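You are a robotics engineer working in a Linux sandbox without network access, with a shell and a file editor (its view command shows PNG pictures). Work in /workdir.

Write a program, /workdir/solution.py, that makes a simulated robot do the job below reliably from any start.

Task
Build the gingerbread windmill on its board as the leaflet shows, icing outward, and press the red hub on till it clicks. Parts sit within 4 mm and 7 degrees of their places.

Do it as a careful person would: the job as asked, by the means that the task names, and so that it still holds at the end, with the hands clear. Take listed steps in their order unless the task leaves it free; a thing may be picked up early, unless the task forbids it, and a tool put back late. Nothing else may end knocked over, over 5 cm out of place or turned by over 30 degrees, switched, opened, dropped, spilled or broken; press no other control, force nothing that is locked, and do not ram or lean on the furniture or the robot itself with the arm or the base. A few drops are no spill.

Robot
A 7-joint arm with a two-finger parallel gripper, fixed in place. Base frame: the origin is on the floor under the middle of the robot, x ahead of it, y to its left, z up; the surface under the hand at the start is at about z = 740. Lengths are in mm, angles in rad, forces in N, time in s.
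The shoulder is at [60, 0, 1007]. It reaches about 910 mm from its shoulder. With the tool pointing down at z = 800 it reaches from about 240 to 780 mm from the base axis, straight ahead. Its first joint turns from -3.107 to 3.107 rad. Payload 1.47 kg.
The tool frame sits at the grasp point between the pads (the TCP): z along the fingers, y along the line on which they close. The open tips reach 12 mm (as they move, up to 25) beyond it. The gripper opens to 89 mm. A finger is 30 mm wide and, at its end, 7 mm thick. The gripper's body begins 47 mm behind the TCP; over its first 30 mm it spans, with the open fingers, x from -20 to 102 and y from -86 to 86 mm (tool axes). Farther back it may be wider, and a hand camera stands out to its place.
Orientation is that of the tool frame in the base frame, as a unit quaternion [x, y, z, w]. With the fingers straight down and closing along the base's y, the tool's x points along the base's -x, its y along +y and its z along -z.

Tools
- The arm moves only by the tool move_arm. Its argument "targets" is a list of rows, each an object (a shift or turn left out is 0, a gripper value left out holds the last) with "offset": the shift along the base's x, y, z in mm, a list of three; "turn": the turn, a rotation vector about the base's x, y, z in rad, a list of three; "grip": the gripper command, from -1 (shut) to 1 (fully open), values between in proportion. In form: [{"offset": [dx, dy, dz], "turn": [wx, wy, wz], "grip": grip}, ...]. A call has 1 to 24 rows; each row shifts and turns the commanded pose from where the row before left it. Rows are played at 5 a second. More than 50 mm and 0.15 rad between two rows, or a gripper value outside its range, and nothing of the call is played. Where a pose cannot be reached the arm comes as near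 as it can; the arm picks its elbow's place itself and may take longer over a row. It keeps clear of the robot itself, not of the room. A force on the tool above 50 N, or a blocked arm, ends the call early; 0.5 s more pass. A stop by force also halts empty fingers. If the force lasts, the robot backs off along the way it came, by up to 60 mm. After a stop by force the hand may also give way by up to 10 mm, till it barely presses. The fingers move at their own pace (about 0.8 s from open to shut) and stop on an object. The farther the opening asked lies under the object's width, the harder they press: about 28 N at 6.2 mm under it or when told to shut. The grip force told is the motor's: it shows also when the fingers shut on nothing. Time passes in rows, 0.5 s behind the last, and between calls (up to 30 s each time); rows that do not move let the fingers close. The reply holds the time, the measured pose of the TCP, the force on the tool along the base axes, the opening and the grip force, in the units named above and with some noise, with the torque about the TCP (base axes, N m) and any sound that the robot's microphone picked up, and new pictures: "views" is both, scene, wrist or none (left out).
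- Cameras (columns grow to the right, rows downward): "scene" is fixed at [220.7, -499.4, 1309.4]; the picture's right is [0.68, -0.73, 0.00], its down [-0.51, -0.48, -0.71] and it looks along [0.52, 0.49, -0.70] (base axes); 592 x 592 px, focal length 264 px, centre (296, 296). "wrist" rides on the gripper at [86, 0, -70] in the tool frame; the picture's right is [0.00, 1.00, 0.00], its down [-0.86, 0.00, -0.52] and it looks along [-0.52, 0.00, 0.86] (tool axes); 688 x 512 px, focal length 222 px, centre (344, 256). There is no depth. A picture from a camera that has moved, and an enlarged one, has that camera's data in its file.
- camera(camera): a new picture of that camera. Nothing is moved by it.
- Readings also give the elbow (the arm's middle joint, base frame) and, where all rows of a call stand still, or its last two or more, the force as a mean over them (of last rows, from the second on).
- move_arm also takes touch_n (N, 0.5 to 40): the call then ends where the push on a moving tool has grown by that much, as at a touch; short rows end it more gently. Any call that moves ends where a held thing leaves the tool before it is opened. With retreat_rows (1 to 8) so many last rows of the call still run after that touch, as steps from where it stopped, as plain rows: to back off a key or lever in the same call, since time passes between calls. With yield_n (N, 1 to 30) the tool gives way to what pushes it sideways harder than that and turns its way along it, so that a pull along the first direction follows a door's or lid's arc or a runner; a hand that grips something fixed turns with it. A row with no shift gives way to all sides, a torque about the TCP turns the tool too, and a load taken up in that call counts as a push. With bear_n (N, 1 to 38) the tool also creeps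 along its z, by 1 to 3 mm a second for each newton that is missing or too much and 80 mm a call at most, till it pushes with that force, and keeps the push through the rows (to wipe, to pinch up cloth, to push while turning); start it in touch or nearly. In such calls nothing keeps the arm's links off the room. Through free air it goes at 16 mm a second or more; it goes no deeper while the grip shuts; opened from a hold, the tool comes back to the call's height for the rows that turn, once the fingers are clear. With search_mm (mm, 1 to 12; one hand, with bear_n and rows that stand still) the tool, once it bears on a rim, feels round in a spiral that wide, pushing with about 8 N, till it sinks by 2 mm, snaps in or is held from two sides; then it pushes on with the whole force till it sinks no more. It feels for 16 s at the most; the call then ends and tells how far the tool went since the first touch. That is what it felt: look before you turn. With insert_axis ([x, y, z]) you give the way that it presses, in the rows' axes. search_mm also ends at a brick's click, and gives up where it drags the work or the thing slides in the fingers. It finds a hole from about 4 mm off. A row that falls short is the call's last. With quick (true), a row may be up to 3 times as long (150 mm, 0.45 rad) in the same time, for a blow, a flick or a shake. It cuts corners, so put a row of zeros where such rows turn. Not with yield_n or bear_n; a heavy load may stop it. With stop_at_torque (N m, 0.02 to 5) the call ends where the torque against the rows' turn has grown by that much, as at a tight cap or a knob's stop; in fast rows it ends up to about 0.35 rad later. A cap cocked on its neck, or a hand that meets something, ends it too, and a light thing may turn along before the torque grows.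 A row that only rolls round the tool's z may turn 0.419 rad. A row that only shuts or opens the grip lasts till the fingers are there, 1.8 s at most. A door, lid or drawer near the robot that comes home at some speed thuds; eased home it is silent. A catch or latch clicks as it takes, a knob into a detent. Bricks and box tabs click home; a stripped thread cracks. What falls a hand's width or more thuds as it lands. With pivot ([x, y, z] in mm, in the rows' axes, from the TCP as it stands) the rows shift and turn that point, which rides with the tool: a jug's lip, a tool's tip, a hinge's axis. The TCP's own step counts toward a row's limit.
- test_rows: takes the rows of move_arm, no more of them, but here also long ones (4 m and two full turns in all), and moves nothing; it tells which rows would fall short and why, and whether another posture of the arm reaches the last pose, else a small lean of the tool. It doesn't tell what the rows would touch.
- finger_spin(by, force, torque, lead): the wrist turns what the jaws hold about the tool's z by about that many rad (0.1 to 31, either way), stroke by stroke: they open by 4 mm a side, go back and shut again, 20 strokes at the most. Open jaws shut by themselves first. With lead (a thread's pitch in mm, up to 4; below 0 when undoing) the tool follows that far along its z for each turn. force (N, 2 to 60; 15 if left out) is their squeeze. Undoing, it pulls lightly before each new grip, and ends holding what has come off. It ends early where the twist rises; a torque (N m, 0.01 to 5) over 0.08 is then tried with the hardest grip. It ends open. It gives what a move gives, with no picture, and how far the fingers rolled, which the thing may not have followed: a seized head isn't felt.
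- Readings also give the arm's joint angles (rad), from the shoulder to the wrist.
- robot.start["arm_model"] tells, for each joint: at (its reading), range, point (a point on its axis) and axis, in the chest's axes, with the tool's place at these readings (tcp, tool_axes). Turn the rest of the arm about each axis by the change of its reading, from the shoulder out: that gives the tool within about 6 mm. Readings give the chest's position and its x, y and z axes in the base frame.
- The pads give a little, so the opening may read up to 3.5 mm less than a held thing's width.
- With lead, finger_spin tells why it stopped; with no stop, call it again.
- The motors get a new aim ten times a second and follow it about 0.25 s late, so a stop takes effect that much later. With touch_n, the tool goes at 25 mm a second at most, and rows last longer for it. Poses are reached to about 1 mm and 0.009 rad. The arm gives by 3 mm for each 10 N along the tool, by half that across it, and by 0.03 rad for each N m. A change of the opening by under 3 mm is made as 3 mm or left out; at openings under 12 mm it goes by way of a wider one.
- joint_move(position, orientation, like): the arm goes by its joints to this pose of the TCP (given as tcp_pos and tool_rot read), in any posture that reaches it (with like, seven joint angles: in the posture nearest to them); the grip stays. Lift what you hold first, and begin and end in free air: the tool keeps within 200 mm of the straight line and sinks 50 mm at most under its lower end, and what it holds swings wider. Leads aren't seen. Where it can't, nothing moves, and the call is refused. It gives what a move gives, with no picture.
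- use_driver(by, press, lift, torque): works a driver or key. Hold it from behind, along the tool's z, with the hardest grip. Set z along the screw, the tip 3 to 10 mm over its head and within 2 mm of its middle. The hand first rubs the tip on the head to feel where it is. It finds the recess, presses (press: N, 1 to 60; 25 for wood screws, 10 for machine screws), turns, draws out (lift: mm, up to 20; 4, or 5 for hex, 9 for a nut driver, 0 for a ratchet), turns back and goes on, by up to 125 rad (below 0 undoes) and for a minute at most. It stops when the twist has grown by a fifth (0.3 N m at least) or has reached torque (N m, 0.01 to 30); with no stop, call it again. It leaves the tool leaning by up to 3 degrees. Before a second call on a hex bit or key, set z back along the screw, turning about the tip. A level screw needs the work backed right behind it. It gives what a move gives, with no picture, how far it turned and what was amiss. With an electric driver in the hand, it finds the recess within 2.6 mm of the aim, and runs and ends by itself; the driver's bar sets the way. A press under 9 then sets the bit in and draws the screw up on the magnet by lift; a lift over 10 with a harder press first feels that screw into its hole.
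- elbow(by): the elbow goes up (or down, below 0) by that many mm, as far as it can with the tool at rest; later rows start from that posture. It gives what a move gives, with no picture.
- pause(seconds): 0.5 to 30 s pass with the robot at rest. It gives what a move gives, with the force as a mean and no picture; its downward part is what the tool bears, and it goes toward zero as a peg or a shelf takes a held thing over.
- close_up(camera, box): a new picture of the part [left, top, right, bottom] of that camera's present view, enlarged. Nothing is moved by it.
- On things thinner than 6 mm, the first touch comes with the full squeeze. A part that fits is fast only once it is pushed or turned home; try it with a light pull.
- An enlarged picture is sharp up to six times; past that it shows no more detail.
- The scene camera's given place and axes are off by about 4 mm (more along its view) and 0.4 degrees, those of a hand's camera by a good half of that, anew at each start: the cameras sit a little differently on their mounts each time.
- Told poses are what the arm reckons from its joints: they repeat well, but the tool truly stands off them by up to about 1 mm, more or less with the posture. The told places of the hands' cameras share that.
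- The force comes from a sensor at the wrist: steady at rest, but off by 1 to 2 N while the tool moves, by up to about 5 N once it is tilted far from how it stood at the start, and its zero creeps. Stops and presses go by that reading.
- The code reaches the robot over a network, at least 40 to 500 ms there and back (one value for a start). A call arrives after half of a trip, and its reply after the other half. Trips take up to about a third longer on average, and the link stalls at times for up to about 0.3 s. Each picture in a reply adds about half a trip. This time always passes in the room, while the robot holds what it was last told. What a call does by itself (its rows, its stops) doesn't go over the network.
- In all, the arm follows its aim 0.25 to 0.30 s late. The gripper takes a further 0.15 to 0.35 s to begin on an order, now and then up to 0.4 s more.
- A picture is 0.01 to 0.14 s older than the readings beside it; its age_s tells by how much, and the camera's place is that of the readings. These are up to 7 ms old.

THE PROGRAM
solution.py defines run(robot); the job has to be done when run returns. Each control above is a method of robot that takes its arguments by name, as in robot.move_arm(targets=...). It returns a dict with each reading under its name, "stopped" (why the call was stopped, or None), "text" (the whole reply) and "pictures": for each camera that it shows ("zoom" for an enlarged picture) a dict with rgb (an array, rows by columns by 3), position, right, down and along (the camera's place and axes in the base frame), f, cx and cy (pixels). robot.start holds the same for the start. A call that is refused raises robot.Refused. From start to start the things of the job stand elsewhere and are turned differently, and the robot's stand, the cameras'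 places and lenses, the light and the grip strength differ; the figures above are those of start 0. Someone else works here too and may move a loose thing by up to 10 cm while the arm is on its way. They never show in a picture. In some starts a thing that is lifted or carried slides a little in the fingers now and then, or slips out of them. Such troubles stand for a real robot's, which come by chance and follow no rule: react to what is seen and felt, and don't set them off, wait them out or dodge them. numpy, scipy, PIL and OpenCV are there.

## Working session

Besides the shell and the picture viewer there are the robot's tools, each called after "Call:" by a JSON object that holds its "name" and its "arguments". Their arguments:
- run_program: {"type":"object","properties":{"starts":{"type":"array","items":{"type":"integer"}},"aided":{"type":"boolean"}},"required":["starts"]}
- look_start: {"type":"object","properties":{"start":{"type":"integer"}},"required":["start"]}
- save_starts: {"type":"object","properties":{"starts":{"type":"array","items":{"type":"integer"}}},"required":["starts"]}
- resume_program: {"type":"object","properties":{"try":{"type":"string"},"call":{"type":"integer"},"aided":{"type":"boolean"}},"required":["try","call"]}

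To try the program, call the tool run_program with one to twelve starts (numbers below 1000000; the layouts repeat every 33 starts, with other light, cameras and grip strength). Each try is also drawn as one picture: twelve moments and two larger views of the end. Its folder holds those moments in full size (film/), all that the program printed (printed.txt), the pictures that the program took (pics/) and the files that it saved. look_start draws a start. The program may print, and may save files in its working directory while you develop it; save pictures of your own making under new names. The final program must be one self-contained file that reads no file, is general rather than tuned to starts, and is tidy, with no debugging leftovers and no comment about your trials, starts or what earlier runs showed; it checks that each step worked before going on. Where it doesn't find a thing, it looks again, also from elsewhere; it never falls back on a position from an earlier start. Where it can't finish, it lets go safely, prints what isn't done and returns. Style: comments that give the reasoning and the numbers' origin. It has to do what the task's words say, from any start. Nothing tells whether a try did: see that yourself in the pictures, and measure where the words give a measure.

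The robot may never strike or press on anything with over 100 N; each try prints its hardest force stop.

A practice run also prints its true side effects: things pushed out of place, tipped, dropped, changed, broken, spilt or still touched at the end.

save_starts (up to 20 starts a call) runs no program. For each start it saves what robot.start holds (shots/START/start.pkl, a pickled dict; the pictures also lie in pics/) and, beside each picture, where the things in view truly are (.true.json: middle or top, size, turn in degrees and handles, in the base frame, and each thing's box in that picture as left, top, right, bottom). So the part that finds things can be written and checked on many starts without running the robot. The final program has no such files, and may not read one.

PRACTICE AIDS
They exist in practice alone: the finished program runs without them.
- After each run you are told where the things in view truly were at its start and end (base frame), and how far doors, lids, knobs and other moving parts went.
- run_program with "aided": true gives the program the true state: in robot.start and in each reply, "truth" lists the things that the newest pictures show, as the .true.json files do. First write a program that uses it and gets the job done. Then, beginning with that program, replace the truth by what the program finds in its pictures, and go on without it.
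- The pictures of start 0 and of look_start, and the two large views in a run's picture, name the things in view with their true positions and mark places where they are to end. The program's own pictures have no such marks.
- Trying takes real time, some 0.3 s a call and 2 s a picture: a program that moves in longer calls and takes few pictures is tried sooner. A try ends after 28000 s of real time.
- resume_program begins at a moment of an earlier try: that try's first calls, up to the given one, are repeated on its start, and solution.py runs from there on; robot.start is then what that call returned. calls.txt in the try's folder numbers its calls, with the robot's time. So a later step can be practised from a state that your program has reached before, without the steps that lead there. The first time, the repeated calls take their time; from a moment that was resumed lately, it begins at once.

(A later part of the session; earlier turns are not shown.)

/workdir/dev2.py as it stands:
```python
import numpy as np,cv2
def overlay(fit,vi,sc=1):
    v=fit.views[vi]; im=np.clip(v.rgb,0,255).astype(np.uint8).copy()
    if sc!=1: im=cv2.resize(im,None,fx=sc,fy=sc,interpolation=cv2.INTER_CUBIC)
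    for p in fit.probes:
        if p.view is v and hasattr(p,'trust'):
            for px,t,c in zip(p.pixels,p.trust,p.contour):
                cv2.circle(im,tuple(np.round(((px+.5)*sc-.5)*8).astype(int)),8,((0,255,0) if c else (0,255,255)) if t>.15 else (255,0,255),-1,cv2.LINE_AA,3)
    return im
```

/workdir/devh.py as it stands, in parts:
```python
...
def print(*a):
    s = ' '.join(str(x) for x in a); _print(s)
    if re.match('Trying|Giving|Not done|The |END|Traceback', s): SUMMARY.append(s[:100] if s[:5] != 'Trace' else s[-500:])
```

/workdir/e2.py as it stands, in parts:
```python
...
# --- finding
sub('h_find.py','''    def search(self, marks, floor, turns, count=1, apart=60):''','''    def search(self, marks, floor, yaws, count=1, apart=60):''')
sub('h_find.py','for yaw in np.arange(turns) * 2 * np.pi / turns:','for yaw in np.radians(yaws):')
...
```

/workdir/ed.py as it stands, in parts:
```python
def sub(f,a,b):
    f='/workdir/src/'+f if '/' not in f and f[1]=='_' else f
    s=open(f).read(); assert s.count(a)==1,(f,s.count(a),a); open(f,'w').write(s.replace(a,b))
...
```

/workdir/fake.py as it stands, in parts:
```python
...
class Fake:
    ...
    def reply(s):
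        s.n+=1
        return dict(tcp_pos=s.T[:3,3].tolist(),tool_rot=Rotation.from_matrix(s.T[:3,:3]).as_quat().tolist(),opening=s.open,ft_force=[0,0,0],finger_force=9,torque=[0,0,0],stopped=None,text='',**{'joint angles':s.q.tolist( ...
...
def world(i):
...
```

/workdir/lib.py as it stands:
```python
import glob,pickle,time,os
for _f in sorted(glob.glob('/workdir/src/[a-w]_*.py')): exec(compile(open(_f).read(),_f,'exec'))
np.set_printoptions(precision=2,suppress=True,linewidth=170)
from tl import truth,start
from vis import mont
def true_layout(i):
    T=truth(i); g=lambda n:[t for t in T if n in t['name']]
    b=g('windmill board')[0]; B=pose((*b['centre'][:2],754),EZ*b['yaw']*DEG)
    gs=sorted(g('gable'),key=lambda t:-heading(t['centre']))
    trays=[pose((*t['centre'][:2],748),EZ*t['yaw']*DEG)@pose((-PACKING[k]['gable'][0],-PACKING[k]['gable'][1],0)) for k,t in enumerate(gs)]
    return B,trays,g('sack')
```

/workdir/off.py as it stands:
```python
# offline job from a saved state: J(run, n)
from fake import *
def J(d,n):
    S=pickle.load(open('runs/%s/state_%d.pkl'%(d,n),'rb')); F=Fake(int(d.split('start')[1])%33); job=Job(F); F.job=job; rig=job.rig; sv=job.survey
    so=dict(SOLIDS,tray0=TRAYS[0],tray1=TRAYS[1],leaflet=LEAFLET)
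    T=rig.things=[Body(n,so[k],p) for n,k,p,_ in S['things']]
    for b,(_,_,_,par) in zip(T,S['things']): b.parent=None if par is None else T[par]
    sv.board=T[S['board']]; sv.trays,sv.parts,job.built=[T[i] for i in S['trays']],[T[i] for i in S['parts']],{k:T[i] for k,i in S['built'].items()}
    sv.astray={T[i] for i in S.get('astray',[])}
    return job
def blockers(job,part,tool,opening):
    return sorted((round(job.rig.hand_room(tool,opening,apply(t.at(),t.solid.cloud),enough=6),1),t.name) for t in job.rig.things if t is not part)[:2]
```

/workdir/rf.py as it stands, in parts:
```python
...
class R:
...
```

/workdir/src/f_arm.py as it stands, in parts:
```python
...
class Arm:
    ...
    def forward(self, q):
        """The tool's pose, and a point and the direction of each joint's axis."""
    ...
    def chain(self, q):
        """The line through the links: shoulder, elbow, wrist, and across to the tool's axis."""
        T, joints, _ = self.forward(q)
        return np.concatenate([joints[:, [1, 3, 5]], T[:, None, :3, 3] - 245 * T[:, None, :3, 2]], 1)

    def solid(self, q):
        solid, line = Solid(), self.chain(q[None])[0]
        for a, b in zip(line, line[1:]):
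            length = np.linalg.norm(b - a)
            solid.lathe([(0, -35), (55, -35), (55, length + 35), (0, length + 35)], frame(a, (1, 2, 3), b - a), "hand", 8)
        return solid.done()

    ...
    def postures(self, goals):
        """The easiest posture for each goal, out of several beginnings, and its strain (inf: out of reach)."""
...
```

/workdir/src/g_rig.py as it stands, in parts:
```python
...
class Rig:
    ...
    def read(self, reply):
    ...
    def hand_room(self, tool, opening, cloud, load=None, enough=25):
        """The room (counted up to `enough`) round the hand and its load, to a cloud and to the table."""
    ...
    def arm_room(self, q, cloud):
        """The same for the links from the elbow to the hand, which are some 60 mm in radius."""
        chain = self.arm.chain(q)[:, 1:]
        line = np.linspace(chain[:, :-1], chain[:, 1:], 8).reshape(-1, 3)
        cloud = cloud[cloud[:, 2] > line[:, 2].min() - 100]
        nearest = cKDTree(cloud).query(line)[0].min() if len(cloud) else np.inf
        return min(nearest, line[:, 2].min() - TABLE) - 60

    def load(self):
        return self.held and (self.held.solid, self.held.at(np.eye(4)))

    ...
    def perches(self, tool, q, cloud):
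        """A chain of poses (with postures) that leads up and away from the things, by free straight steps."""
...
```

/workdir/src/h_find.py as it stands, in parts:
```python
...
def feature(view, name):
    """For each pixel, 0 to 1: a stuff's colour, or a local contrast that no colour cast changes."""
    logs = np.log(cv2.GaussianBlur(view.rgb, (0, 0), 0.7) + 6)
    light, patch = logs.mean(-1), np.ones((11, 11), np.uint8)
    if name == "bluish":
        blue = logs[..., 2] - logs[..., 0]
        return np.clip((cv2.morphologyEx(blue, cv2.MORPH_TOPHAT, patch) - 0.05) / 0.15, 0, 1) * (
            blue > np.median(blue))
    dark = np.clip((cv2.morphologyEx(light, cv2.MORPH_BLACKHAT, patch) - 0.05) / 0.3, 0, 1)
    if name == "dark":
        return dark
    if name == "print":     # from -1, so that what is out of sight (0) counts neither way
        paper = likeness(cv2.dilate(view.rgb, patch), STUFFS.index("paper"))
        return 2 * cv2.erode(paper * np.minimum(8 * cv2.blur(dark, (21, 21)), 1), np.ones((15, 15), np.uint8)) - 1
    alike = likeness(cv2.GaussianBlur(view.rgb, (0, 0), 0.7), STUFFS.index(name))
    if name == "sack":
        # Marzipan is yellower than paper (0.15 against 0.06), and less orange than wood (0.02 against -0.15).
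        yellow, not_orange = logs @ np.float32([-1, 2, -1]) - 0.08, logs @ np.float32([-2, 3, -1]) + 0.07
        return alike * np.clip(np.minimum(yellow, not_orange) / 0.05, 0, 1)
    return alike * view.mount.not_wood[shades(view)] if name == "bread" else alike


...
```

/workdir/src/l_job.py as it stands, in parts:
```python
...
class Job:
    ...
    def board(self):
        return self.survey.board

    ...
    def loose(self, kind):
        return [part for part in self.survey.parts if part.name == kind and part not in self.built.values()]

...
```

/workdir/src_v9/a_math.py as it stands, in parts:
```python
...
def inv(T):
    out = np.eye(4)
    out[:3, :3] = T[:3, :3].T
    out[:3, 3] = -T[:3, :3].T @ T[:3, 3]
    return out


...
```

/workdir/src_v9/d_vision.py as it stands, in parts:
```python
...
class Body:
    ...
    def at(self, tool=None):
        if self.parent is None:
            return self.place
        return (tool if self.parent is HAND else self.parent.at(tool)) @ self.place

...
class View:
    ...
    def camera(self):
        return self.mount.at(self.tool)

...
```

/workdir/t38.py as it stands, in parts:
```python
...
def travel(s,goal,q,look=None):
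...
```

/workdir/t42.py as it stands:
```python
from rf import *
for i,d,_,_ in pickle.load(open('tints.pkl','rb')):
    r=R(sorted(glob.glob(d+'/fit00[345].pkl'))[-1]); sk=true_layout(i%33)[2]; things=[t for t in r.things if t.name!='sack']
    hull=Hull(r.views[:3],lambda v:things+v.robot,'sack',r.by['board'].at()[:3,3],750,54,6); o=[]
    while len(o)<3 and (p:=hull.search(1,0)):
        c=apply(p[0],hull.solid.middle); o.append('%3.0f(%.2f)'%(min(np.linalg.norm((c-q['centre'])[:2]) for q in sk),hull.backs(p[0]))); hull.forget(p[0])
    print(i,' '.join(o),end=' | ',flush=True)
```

```bash
cd /workdir; grep -n "" runs/048_start62/printed.txt | sed -n '/== left fork at call 461/,/left 11.6/p' | cut -c1-215 | sed 's/ q \[.*//' | awk 'NR<75'
```

```text
276:== left fork at call 461 t 793
277: take fork w7 g 0.20 at [ 0.  0. 65.] depth 32 cost 0.00 tilt 0
278:  fit218 #467 tray[0.4 0.9 1.4 -0.0 0.0 -0.0] | sup tray 0.75/2792 c0.97 fork 0.83/151 c0.73 0.3s
279:  fit219 #470 tray[1.2 -0.3 -0.2 -0.1 0.1 0.1] | sup tray 0.67/2311 c0.97 fork 0.92/202 c0.87 0.3s
280: put left fork cost 1.13 tilt 0
281:  fit220 #483 board[0.5 0.9 -0.4 0.0 -0.0 -0.2] | sup board 0.76/1949 c0.97 gable 0.82/139 c0.91 0.4s
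282:  fit221 #483 board[0.6 1.0 -0.5 0.1 0.0 -0.1]; hold[-0.0 0.1 0.1 -0.3 0.2 -0.1] | sup fork 0.51/661 c0.55 board 0.71/2984 c0.96 0.9s
283:  fit222 #483 hold[-0.1 0.2 0.0 -0.4 0.3 -0.2] | sup fork 0.51/660 c0.54 0.4s
284:  fit223 #483 hold[0.1 0.0 -0.1 -0.1 -0.1 -0.2] | sup fork 0.51/662 c0.54 0.4s
285:  fit224 #483 hold[-0.1 0.1 -7.9 -0.3 0.4 -0.1] | sup fork 0.51/658 c0.55 0.4s
286:  fit225 #483 hold[0.1 0.1 -0.2 -0.1 -0.1 -0.2] | sup fork 0.51/660 c0.54 0.4s
287:  fit226 #483 hold[-4.3 0.5 1.6 -0.2 -3.7 -0.1] | sup fork 0.25/744 c0.43 0.4s
288:  fit227 #483 hold[-0.1 0.1 -0.2 -0.1 0.4 -0.3] | sup fork 0.26/745 c0.43 0.4s
289:  fit228 #483 hold[3.4 0.3 -4.5 0.1 -0.7 -0.1] | sup fork 0.22/781 c0.32 0.4s
290:  fit229 #483 hold[0.8 0.0 -0.3 0.0 -0.3 -0.1] | sup fork 0.22/784 c0.32 0.4s
291:  fit230 #483 hold[-0.6 0.1 -1.6 0.2 -3.7 -0.0] | sup fork 0.23/654 c0.43 0.4s
292:  fit231 #483 hold[0.4 0.1 1.3 -0.5 -15.5 -0.2] | sup fork 0.50/639 c0.54 0.3s
293:  fit232 #483 hold[1.2 0.2 2.3 -0.4 2.7 0.2] | sup fork 0.24/658 c0.51 0.4s
294:  fit233 #483 hold[-0.9 0.0 -2.4 -0.0 17.1 -0.3] | sup fork 0.49/666 c0.53 0.4s
295:  fit234 #483 hold[-2.0 0.1 -3.1 0.1 -2.7 -0.1] | sup fork 0.21/546 c0.36 0.3s
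296:  fit235 #483 hold[-0.1 0.0 0.2 0.1 -0.4 -0.0] | sup fork 0.21/556 c0.37 0.3s
297:  fit236 #483 hold[-0.9 0.0 0.5 -0.1 -2.1 -0.0] | sup fork 0.16/582 c0.37 0.4s
298:  fit237 #483 hold[-0.0 0.0 -0.1 -0.1 -0.1 -0.1] | sup fork 0.16/582 c0.36 0.4s
299:  fit238 #483 hold[-4.8 -0.0 -1.1 0.0 -4.0 0.0] | sup fork 0.18/491 c0.27 0.4s
300:  fit239 #483 hold[-3.3 -0.0 -2.1 -0.0 -2.6 0.0] | sup fork 0.19/548 c0.33 0.3s
301:  fit240 #483 hold[-3.2 -0.1 0.4 0.1 -2.5 0.1] | sup fork 0.22/511 c0.26 0.3s
302:  fit241 #483 hold[-0.0 0.0 -0.0 0.0 0.1 0.1] | sup fork 0.22/509 c0.26 0.4s
303:  fit242 #487 hold[-0.1 0.1 0.3 0.2 0.0 -0.1] | sup fork 0.27/580 c0.36 board 0.74/2639 c0.95 0.8s
304:  fit243 #487 hold[-1.1 0.1 1.2 0.2 0.7 -0.1] | sup fork 0.27/577 c0.35 0.3s
305:  fit244 #487 hold[-0.2 0.0 0.2 0.0 0.2 -0.1] | sup fork 0.27/577 c0.35 0.3s
306:  fit245 #487 hold[-1.2 0.1 0.4 0.1 -3.9 -0.0] | sup fork 0.19/649 c0.32 0.3s
307:  fit246 #487 hold[0.6 -0.0 -0.7 0.0 -0.6 -0.0] | sup fork 0.19/652 c0.32 0.3s
308:  fit247 #487 hold[0.3 0.1 -2.7 0.1 -1.4 -0.1] | sup fork 0.17/684 c0.30 0.3s
309:  fit248 #487 hold[0.5 0.0 -0.8 0.0 -1.1 -0.1] | sup fork 0.18/684 c0.30 0.3s
310:  fit249 #487 hold[5.0 -0.1 1.3 0.2 1.2 0.1] | sup fork 0.18/624 c0.25 0.3s
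311:  fit250 #487 hold[0.2 -0.0 -0.3 0.1 -0.0 0.1] | sup fork 0.18/622 c0.25 0.3s
312:  fit251 #487 hold[0.3 0.1 -1.3 0.4 -2.9 -0.1] | sup fork 0.22/454 c0.39 0.3s
313:  fit252 #487 hold[-3.9 0.1 -4.2 0.0 -2.5 0.1] | sup fork 0.23/477 c0.42 0.3s
314:  fit253 #487 hold[1.8 0.2 4.1 -0.3 4.7 0.0] | sup fork 0.17/607 c0.32 0.3s
315:  fit254 #487 hold[0.0 0.0 0.3 -0.1 0.6 0.0] | sup fork 0.18/608 c0.32 0.3s
316:  fit255 #487 hold[-0.1 0.1 -0.8 0.2 -3.2 -0.1] | sup fork 0.22/360 c0.40 0.3s
317:  fit256 #487 hold[-0.6 0.1 -0.6 0.3 -4.2 -0.1] | sup fork 0.24/390 c0.40 0.3s
318:  fit257 #487 hold[-0.4 0.0 3.2 0.0 -1.2 -0.1] | sup fork 0.14/522 c0.33 0.3s
319:  fit258 #487 hold[1.1 0.1 -0.0 0.0 -1.6 -0.2] | sup fork 0.16/535 c0.33 0.3s
320:  fit259 #487 hold[-1.7 -0.0 -2.2 0.1 -2.5 0.0] | sup fork 0.21/332 c0.44 0.3s
321:  fit260 #487 hold[-0.2 -0.0 -0.1 0.0 0.1 0.0] | sup fork 0.21/335 c0.44 0.3s
322:  fit261 #487 hold[-1.3 -0.1 0.5 0.0 -1.6 0.1] | sup fork 0.14/382 c0.42 0.3s
323:  fit262 #487 hold[-2.5 -0.0 -1.1 -0.0 -0.6 0.1] | sup fork 0.18/352 c0.45 0.3s
324:Trying again: the fork may have slid in the fingers
325: PRESENT
326:  fit263 #492 gable[-1.1 -0.3 0.0 -0.2 -0.1 0.2]; sail[-1.3 -1.7 0.1 0.2 -0.2 -1.1]; roof[-1.0 -0.5 -0.4 0.0 0.9 -0.7]; hold[-0.2 0.1 0.6 0.4 -0.4 -0.1] | sup fork 0.35/706 c0.71 board 0.80/3775 c0.98 1.1s
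327:  fit264 #492 hold[3.1 0.0 -1.1 0.4 -8.5 -0.1] | sup fork 0.75/687 c0.80 0.3s
328:  fit265 #492 hold[0.0 0.0 -0.0 0.0 -0.0 -0.1] | sup fork 0.75/690 c0.80 0.3s
329:  fit266 #492 hold[3.1 0.1 -9.2 0.4 -8.5 -0.1] | sup fork 0.74/687 c0.80 0.4s
330:  fit267 #492 hold[0.0 0.0 0.0 0.0 -0.1 -0.0] | sup fork 0.75/690 c0.80 0.3s
331:  fit268 #492 hold[-1.4 0.3 -3.5 0.6 -5.0 -0.1] | sup fork 0.31/760 c0.59 0.3s
332:  fit269 #492 hold[-0.1 0.2 -0.1 0.2 0.1 -0.2] | sup fork 0.31/760 c0.58 0.3s
333:  fit270 #492 hold[-4.8 0.4 -6.0 0.5 -3.6 -0.2] | sup fork 0.31/803 c0.54 0.3s
334:  fit271 #492 hold[-1.4 0.4 2.3 0.2 -1.1 -0.1] | sup fork 0.29/826 c0.51 0.3s
335:  fit272 #496 tray[1.5 0.1 0.3 -0.0 -0.0 0.1] | sup tray 0.75/2292 c0.94 point 0.00/0 c0.00 0.2s
336:  fit273 #496 tray[1.4 0.0 0.3 0.0 -0.0 0.1]; scene[-0.4 -0.7 2.6 0.1 -0.0 0.0]; hold[-0.3 -0.0 -2.9 0.4 0.3 -0.0] | sup fork 0.78/573 c0.79 tray 0.72/3377 c0.96 0.5s
337:  fit274 #496 hold[-0.4 -0.1 -3.2 0.5 0.5 0.0] | sup fork 0.77/570 c0.79 0.3s
338:  fit275 #496 hold[-0.0 0.0 -0.0 0.1 0.0 0.0] | sup fork 0.77/570 c0.79 0.2s
339:  fit276 #496 hold[3.2 0.0 -4.3 0.6 -7.8 -0.1] | sup fork 0.77/570 c0.79 0.2s
340:  fit277 #496 hold[0.0 0.0 -0.0 0.1 -0.0 -0.0] | sup fork 0.77/570 c0.79 0.2s
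341:  fit278 #496 hold[-0.4 -0.1 -11.2 0.5 0.5 0.0] | sup fork 0.77/569 c0.78 0.2s
342:  fit279 #496 hold[-0.0 -0.0 -0.0 0.1 -0.0 0.0] | sup fork 0.77/570 c0.79 0.3s
343:  fit280 #496 hold[4.3 0.0 -12.2 0.6 -7.8 -0.1] | sup fork 0.78/569 c0.78 0.3s
344:  fit281 #496 hold[-0.0 0.0 -0.0 0.1 0.0 -0.0] | sup fork 0.77/570 c0.79 0.3s
345:  fit282 #496 hold[4.4 -0.3 -1.3 0.1 1.6 -0.1] | sup fork 0.32/702 c0.48 0.3s
346:  fit283 #496 hold[-0.6 -0.0 -0.7 0.1 -3.7 0.0] | sup fork 0.32/689 c0.49 0.3s
347:  fit284 #496 hold[4.5 -0.1 -2.7 0.3 -1.2 -0.0] | sup fork 0.30/689 c0.46 0.3s
348:  fit285 #496 hold[3.2 -0.1 0.8 0.1 -5.4 -0.1] | sup fork 0.32/703 c0.48 0.3s
349:  fit286 #496 hold[3.8 -0.3 -9.3 0.3 -0.7 0.1] | sup fork 0.32/695 c0.48 0.3s
```

```bash
cd /workdir; export OMP_NUM_THREADS=1; python3 - <<'E'
from ed import *
sub('h_find.py','''        yellow, not_orange = logs @ np.float32([-1, 2, -1]) - 0.08, logs @ np.float32([-2, 3, -1]) + 0.07
        return alike * np.clip(np.minimum(yellow, not_orange) / 0.05, 0, 1)''','''        yellow, not_orange = logs @ np.float32([-1, 2, -1]) - 0.08, logs @ np.float32([-2, 3, -1]) + 0.13
        return alike * np.clip(np.minimum(yellow / 0.05, not_orange / 0.1), 0, 1)''')
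E
python3 t42.py; echo; grep -n "" runs/048_start62/printed.txt | sed -n '350,520p' | grep -v "^[0-9]*:  fit[0-9]* #[0-9]* hold\[[^;]*| sup [a-z]* [0-9./]* c[0-9.]* [0-9.]*s" | cut -c1-200 | sed 's/ q \[.*//' | head -32; python3 -c "
from PIL import Image
ims=[Image.open('runs/048_start62/fit%03d.jpg'%k) for k in (221,242,263)]
W=max(i.width for i in ims); o=Image.new('RGB',(W,sum(i.height for i in ims))); y=0
for i in ims: o.paste(i,(0,y)); y+=i.height
o.resize((o.width*3//4,o.height*3//4)).save('m.png')"
```

```text
47   2(0.84)   3(0.66) | 48   2(1.63)   5(1.03) | 49   1(1.37) | 51   5(1.51)   0(1.43)  88(0.12) | 52   4(1.54)   3(1.33) | 54   7(0.64)   2(0.62) 168(0.22) | 56   4(1.67)   4(0.59) | 57   7(0.76)   4(0.70) 350(0.30) | 59   6(0.67)   5(0.46) | 61   2(2.07)   4(0.83) | 0   7(0.44) | 3  19(0.17) | 12   1(0.41) | 9   9(0.79)   5(0.72) | 43   1(1.07)   6(0.77) | 50   8(1.13)   6(0.50) | 62   9(1.06)   4(0.86) | 63   2(1.77)   6(0.44) | 64   5(1.40)   4(0.63) | 65   4(0.64)   6(0.48) | 
353:  fit290 #500 tray[-1.8 0.7 -0.3 -0.1 0.1 -0.0]; scene[-2.8 2.6 5.1 -0.0 -0.0 0.1]; hold[1.5 -0.1 -0.2 -0.2 0.0 0.1] | sup fork 0.73/515 c0.75 tray 0.52/2568 c0.94 0.5s
370:   #504 move_arm F [-1.1  0.3  1.1] open 6.8 stopped in row 4: TOUCH
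371:   left 1.4 open 6.8
372:  fit307 #509 scene[-0.5 0.1 1.9 -0.0 0.0 -0.0]; fork[-0.0 0.3 0.4 0.5 -0.2 -0.2] | sup fork 0.89/698 c0.85 tray 0.51/1834 c0.96 0.5s
373:  fit308 #509 fork[-0.0 0.3 0.4 0.5 -0.3 -0.2] | sup fork 0.89/697 c0.85 0.2s
374:  fit309 #509 fork[-0.1 -0.1 0.1 -0.1 0.1 0.1] | sup fork 0.89/696 c0.85 0.2s
375:== left fork at call 510 t 901
376: take fork w7 g 0.20 at [ 0.  0. 65.] depth 32 cost 0.00 tilt 0
377:  fit310 #515 tray[1.6 -0.6 -0.1 -0.0 -0.0 -0.0] | sup tray 0.73/2540 c0.94 point 0.86/252 c0.71 0.3s
378:  fit311 #518 tray[0.7 -0.1 -0.1 -0.1 -0.2 -0.0] | sup tray 0.59/2146 c0.93 point 0.79/215 c0.79 0.3s
379: put left fork cost 1.17 tilt 0
380:  fit312 #531 board[1.0 0.2 0.3 0.0 -0.0 0.1] | sup board 0.75/1959 c0.97 gable 0.90/139 c0.92 0.4s
381:  fit313 #531 board[1.2 0.1 0.2 0.0 0.0 0.0]; scene[1.9 -1.5 -7.2 0.0 0.1 -0.0]; hold[0.1 -0.0 -1.4 0.2 0.1 0.0] | sup fork 0.30/662 c0.67 board 0.74/3071 c0.97 0.9s
390:  fit322 #535 scene[0.5 0.3 -2.0 -0.0 -0.0 -0.0]; hold[0.7 -0.0 -0.3 0.2 0.1 0.0] | sup fork 0.80/635 c0.79 board 0.81/3048 c0.99 0.8s
407:   #539 move_arm F [-0.9 -0.1  3. ] open 6.8 None
408:   left -0.2 open 6.8
409:  fit339 #544 fork[-0.6 0.2 -0.5 0.2 0.1 0.0] | sup fork 0.86/824 c0.86 board 0.86/2883 c0.98 0.8s
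410:  fit340 #544 fork[-0.6 0.3 -0.4 0.3 0.1 0.1] | sup fork 0.87/825 c0.86 0.3s
411:  fit341 #544 fork[-0.0 0.0 0.0 0.0 -0.0 0.1] | sup fork 0.86/825 c0.86 0.3s
412:== point at call 545 t 965
413: take point w7 g 0.94 at [ 0.  0. 96.] depth 21 cost 0.00 tilt 0
414:  fit342 #550 tray[1.1 -0.9 -0.2 -0.0 0.0 -0.1] | sup tray 0.74/3108 c0.96 point 0.79/153 c0.76 0.2s
415:  fit343 #553 tray[2.2 -0.1 -0.4 -0.0 0.0 -0.1] | sup tray 0.58/2079 c0.95 point 0.91/153 c0.85 0.2s
416: put right point cost 0.52 tilt 0
417:  fit344 #562 board[-0.9 -0.9 -0.9 0.0 -0.0 0.1] | sup board 0.63/2127 c0.94 gable 0.73/87 c0.46 0.7s
418:  fit345 #562 scene[0.9 0.1 0.4 0.0 -0.0 0.0]; hold[0.0 -0.1 1.1 0.1 0.0 0.2] | sup point 0.79/848 c0.79 board 0.67/2976 c0.97 1.5s
427:  fit354 #566 hold[-0.1 0.0 0.1 -0.0 -0.1 0.1] | sup point 0.79/827 c0.80 board 0.81/2112 c0.97 1.2s
436:   #571 move_arm F [-0.2  0.4  1.3] open 6.5 stopped in row 6: TOUCH
437:   #572 move_arm F [-0.4  0.6  1.7] open 6.5 stopped in row 3: TOUCH
438:   left 32.9 open 6.5
439: PRESENT
440:  fit363 #579 hold[-0.0 0.2 0.5 0.1 0.1 -0.2] | sup point 0.83/925 c0.81 board 0.70/4271 c0.97 1.4s
```

View /workdir/m.png

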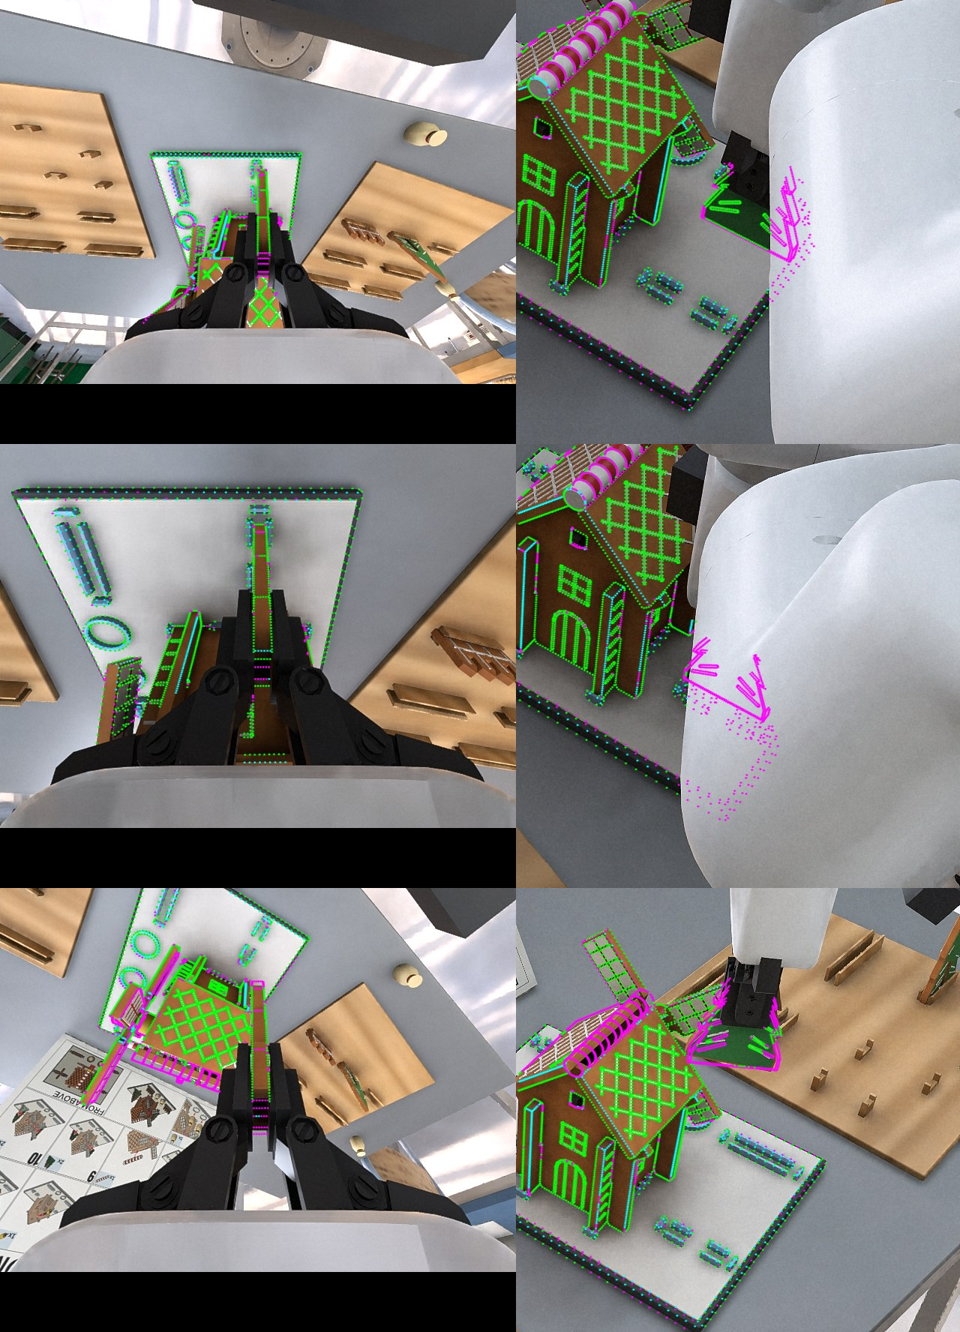

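```bash
cd /workdir; sed -n '478,497p' runs/048_start62/calls.txt | tr '\n' ';'; grep "put left fork" runs/048_start62/printed.txt; ls runs/048_start62/film; export OMP_NUM_THREADS=1; cat > t43.py <<'E'
from off import *
from rf import R
job=J('048_start62',461); rig=job.rig; r=R('runs/048_start62/fit242.pkl'); r2=R('runs/048_start62/fit263.pkl')
A,B=r.views[0].tool,r2.views[0].tool; Bd=job.board.at()
for T in (A,B): print((inv(Bd)@T)[:3].round(2))
part=job.loose('fork')[0]; rig.held=part; rig.held_opening=0; rig.hold.place=r.by['hold'].place; part.parent=rig.hold; part.place=[b for b in r.B if b.parent is r.by['hold']][0].place
rig.robot.open=rig.opening=7; q=rig.arm.postures(A[None])[0][0]; rig.robot.q=q; rig.robot.T=A; rig.read(rig.robot.reply()); qb=rig.arm.postures(B[None])[0][0]; print(q,qb)
cloud=rig.cloud()[::3]
for T,p in rig.perches(A,q,cloud): print('  start',(inv(Bd)@T)[:3,3].round(),p,round(rig.hand_room(T,7,cloud,rig.load(),60)))
sw=rig.swing
def swing(goal,q,cloud,depth=0):
    Q=np.linspace(rig.q,q,9); print('swing',rig.q,q,depth,[round(rig.hand_room(T,7,cloud,rig.load(),60)) for T in rig.arm.forward(Q)[0]],round(rig.arm_room(Q,cloud))); sw(goal,q,cloud,depth)
rig.swing=swing; rig.travel(B,qb)
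E
python3 t43.py
```

```text
478 826.5 s joint_move;479 829.4 s move_arm;480 831.8 s move_arm;481 833.1 s pause;482 833.4 s camera;483 833.8 s close_up;484 844.1 s move_arm;485 845.3 s pause;486 845.6 s close_up;487 846.0 s close_up;488 856.1 s move_arm;489 858.9 s joint_move;490 860.1 s pause;491 860.4 s close_up;492 860.8 s close_up;493 870.2 s joint_move;494 871.5 s pause;495 871.7 s camera;496 872.0 s close_up;497 878.9 s move_arm; put left fork cost 1.13 tilt 0 q [-0.55 -0.34  0.57  2.82  0.31  0.63  2.69]
 put left fork cost 1.17 tilt 0 q [-0.55 -0.34  0.57  2.82  0.31  0.63  2.7 ]
00_0s.png
01_47s.png
02_98s.png
03_142s.png
04_205s.png
05_324s.png
06_449s.png
07_684s.png
08_801s.png
09_940s.png
10_1166s.png
11_1342s.png
[[  -1.     -0.      0.   -107.95]
 [  -0.      1.      0.     45.93]
 [  -0.      0.     -1.     84.12]]
[[  -0.86   -0.5     0.   -107.31]
 [  -0.5     0.86    0.     46.24]
 [  -0.      0.     -1.    264.72]]
[-0.55 -0.41  0.55  2.8   0.33  0.72  2.67] [-0.04 -0.61  0.    2.44  0.    1.32  2.39]
  start [-108.   46.   84.] [-0.55 -0.41  0.55  2.8   0.33  0.72  2.67] 8
  start [-139.   53.  116.] [-0.49 -0.65  0.48  2.85  0.37  0.91  2.62] 38
  start [-139.   53.  161.] [-0.5  -0.74  0.44  2.77  0.33  1.09  2.62] 39
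  start [-139.   53.  206.] [-0.51 -0.79  0.4   2.66  0.3   1.24  2.62] 55
  start [-139.   52.  251.] [-0.53 -0.8   0.36  2.54  0.27  1.37  2.63] 60
  start [-139.   52.  296.] [-0.54 -0.79  0.33  2.41  0.24  1.49  2.63] 60
  start [-140.   52.  341.] [-0.55 -0.76  0.31  2.27  0.22  1.61  2.64] 60
  start [-140.   52.  386.] [-0.56 -0.71  0.3   2.11  0.2   1.72  2.65] 60
swing [-0.5  -0.74  0.43  2.77  0.33  1.09  2.63] [-0.04 -0.61  0.    2.44  0.    1.32  2.39] 0 [39, 33, 35, 41, 49, 56, 60, 60, 60] 360
```

```bash
cd /workdir; export OMP_NUM_THREADS=1; python3 - <<'E'
from rf import *
from fake import world
from PIL import Image
arm=world(29).rig.arm
for n in (221,242,263):
    r=R('runs/048_start62/fit%03d.pkl'%n); f=r.views[1].robot[1].solid.faces; k=len(f)//3
    ends=[np.vstack([x[0][0] for x in f[i*k:(i+1)*k]]).mean(0).round() for i in range(3)]; q=arm.postures(r.views[0].tool[None])[0]; c=arm.chain(q)[0]
    print(n,ends,((c[1:]+c[:-1])/2).round().tolist(), r.views[1].camera()[:3,3].round())
ims=[Image.open(f).convert('RGB').crop((120,0,520,400)).resize((600,600)) for f in sorted(glob.glob('runs/048_start62/film/*'))[8:10]]
fs=sorted(glob.glob('runs/048_start62/pics/*.png'),key=lambda f:int(f.split('/')[-1].split('_')[0])); print([f[-14:] for f in fs[-3:]])
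ims+=[Image.open('runs/048_start62/fit%03d.jpg'%n).crop((688,0,1280,592)) for n in (313,345)]
o=Image.new('RGB',(1200,1200))
for k,i in enumerate(ims): o.paste(i,(k%2*600,k//2*600))
o.save('m.png')
E
```

```text
221 [array([  40.,  138., 1059.]), array([ 150.,  163., 1136.]), array([ 305.,   20., 1162.])] [[-5.0, 52.0, 1130.0], [93.0, 60.0, 1208.0], [293.0, 3.0, 1161.0]] [  54.  489. 1463.]
242 [array([  55.,  139., 1061.]), array([ 183.,  164., 1100.]), array([ 338.,   18., 1085.])] [[35.0, 32.0, 1150.0], [148.0, 36.0, 1189.0], [323.0, -2.0, 1084.0]] [  54.  491. 1463.]
263 [array([  -2.,    6., 1142.]), array([ 109.,    1., 1272.]), array([ 322.,  -10., 1266.])] [[-3.0, 3.0, 1142.0], [109.0, -2.0, 1271.0], [323.0, -10.0, 1265.0]] [  54.  491. 1463.]
['s/773_zoom.png', 's/776_zoom.png', 's/777_zoom.png']
```

View /workdir/m.png

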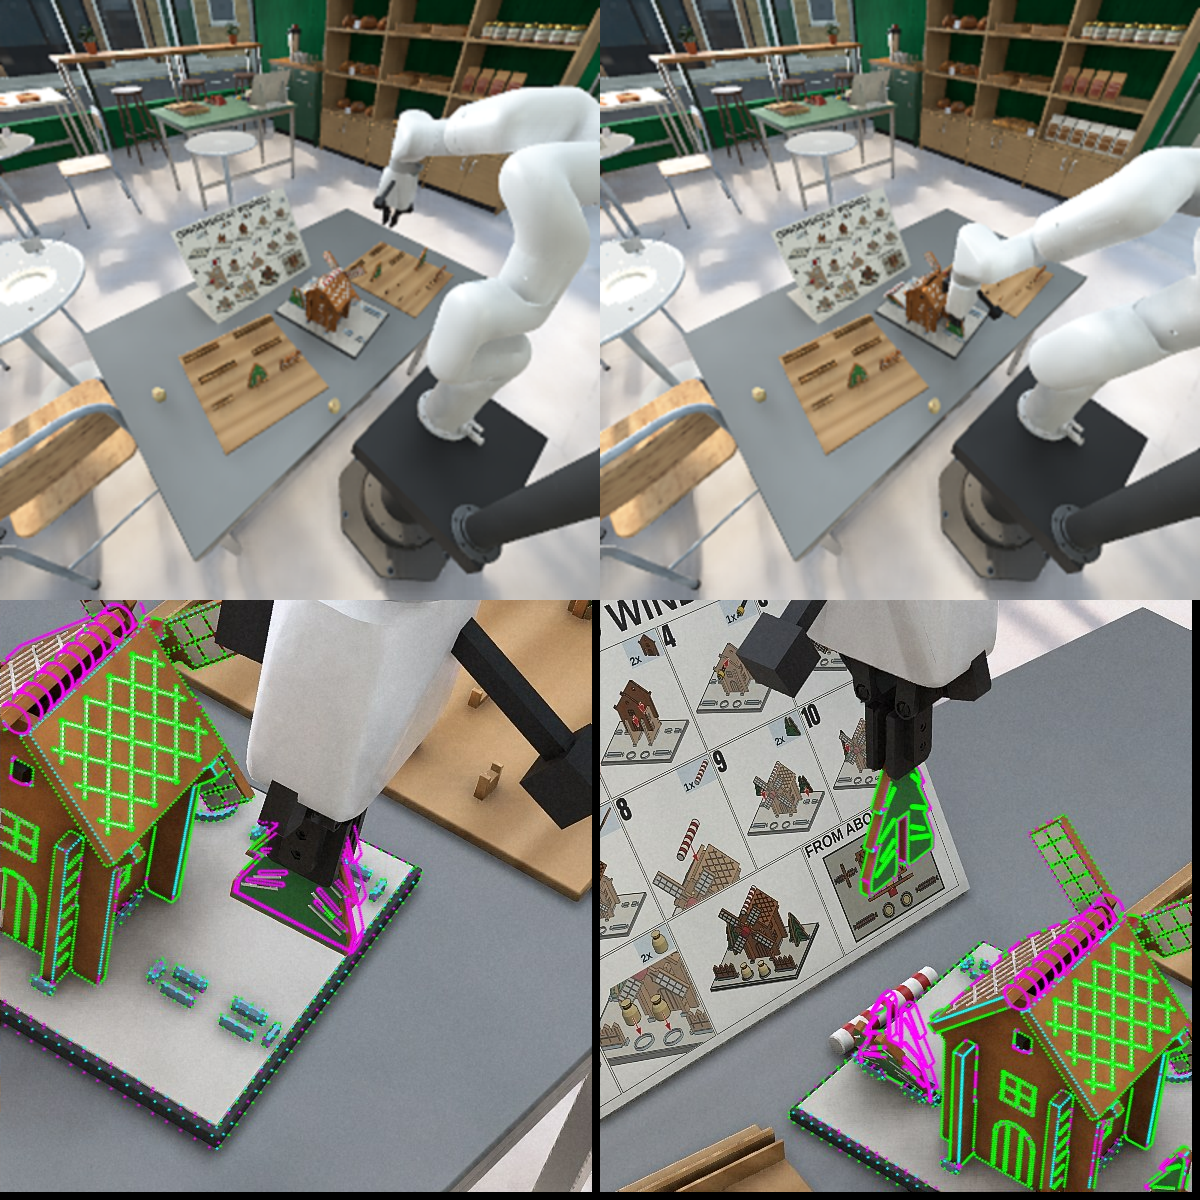

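```bash
cd /workdir && wc -l src/*.py && ls runs | tail -20
```

```text
    85 src/a_math.py
    97 src/b_solid.py
    20 src/c_tint.py
   300 src/d_vision.py
   193 src/e_kit.py
   153 src/f_arm.py
   292 src/g_rig.py
   221 src/h_find.py
   248 src/i_grasp.py
   280 src/j_survey.py
    85 src/k_seats.py
   630 src/l_job.py
    20 src/m_run.py
  2624 total
043_start54
043_start56
043_start57
043_start59
043_start61
044_start54
044_start59
045_start0
045_start3
046_start0
046_start12
046_start17
046_start9
047_start17
048_start43
048_start50
048_start62
048_start63
048_start64
048_start65
```

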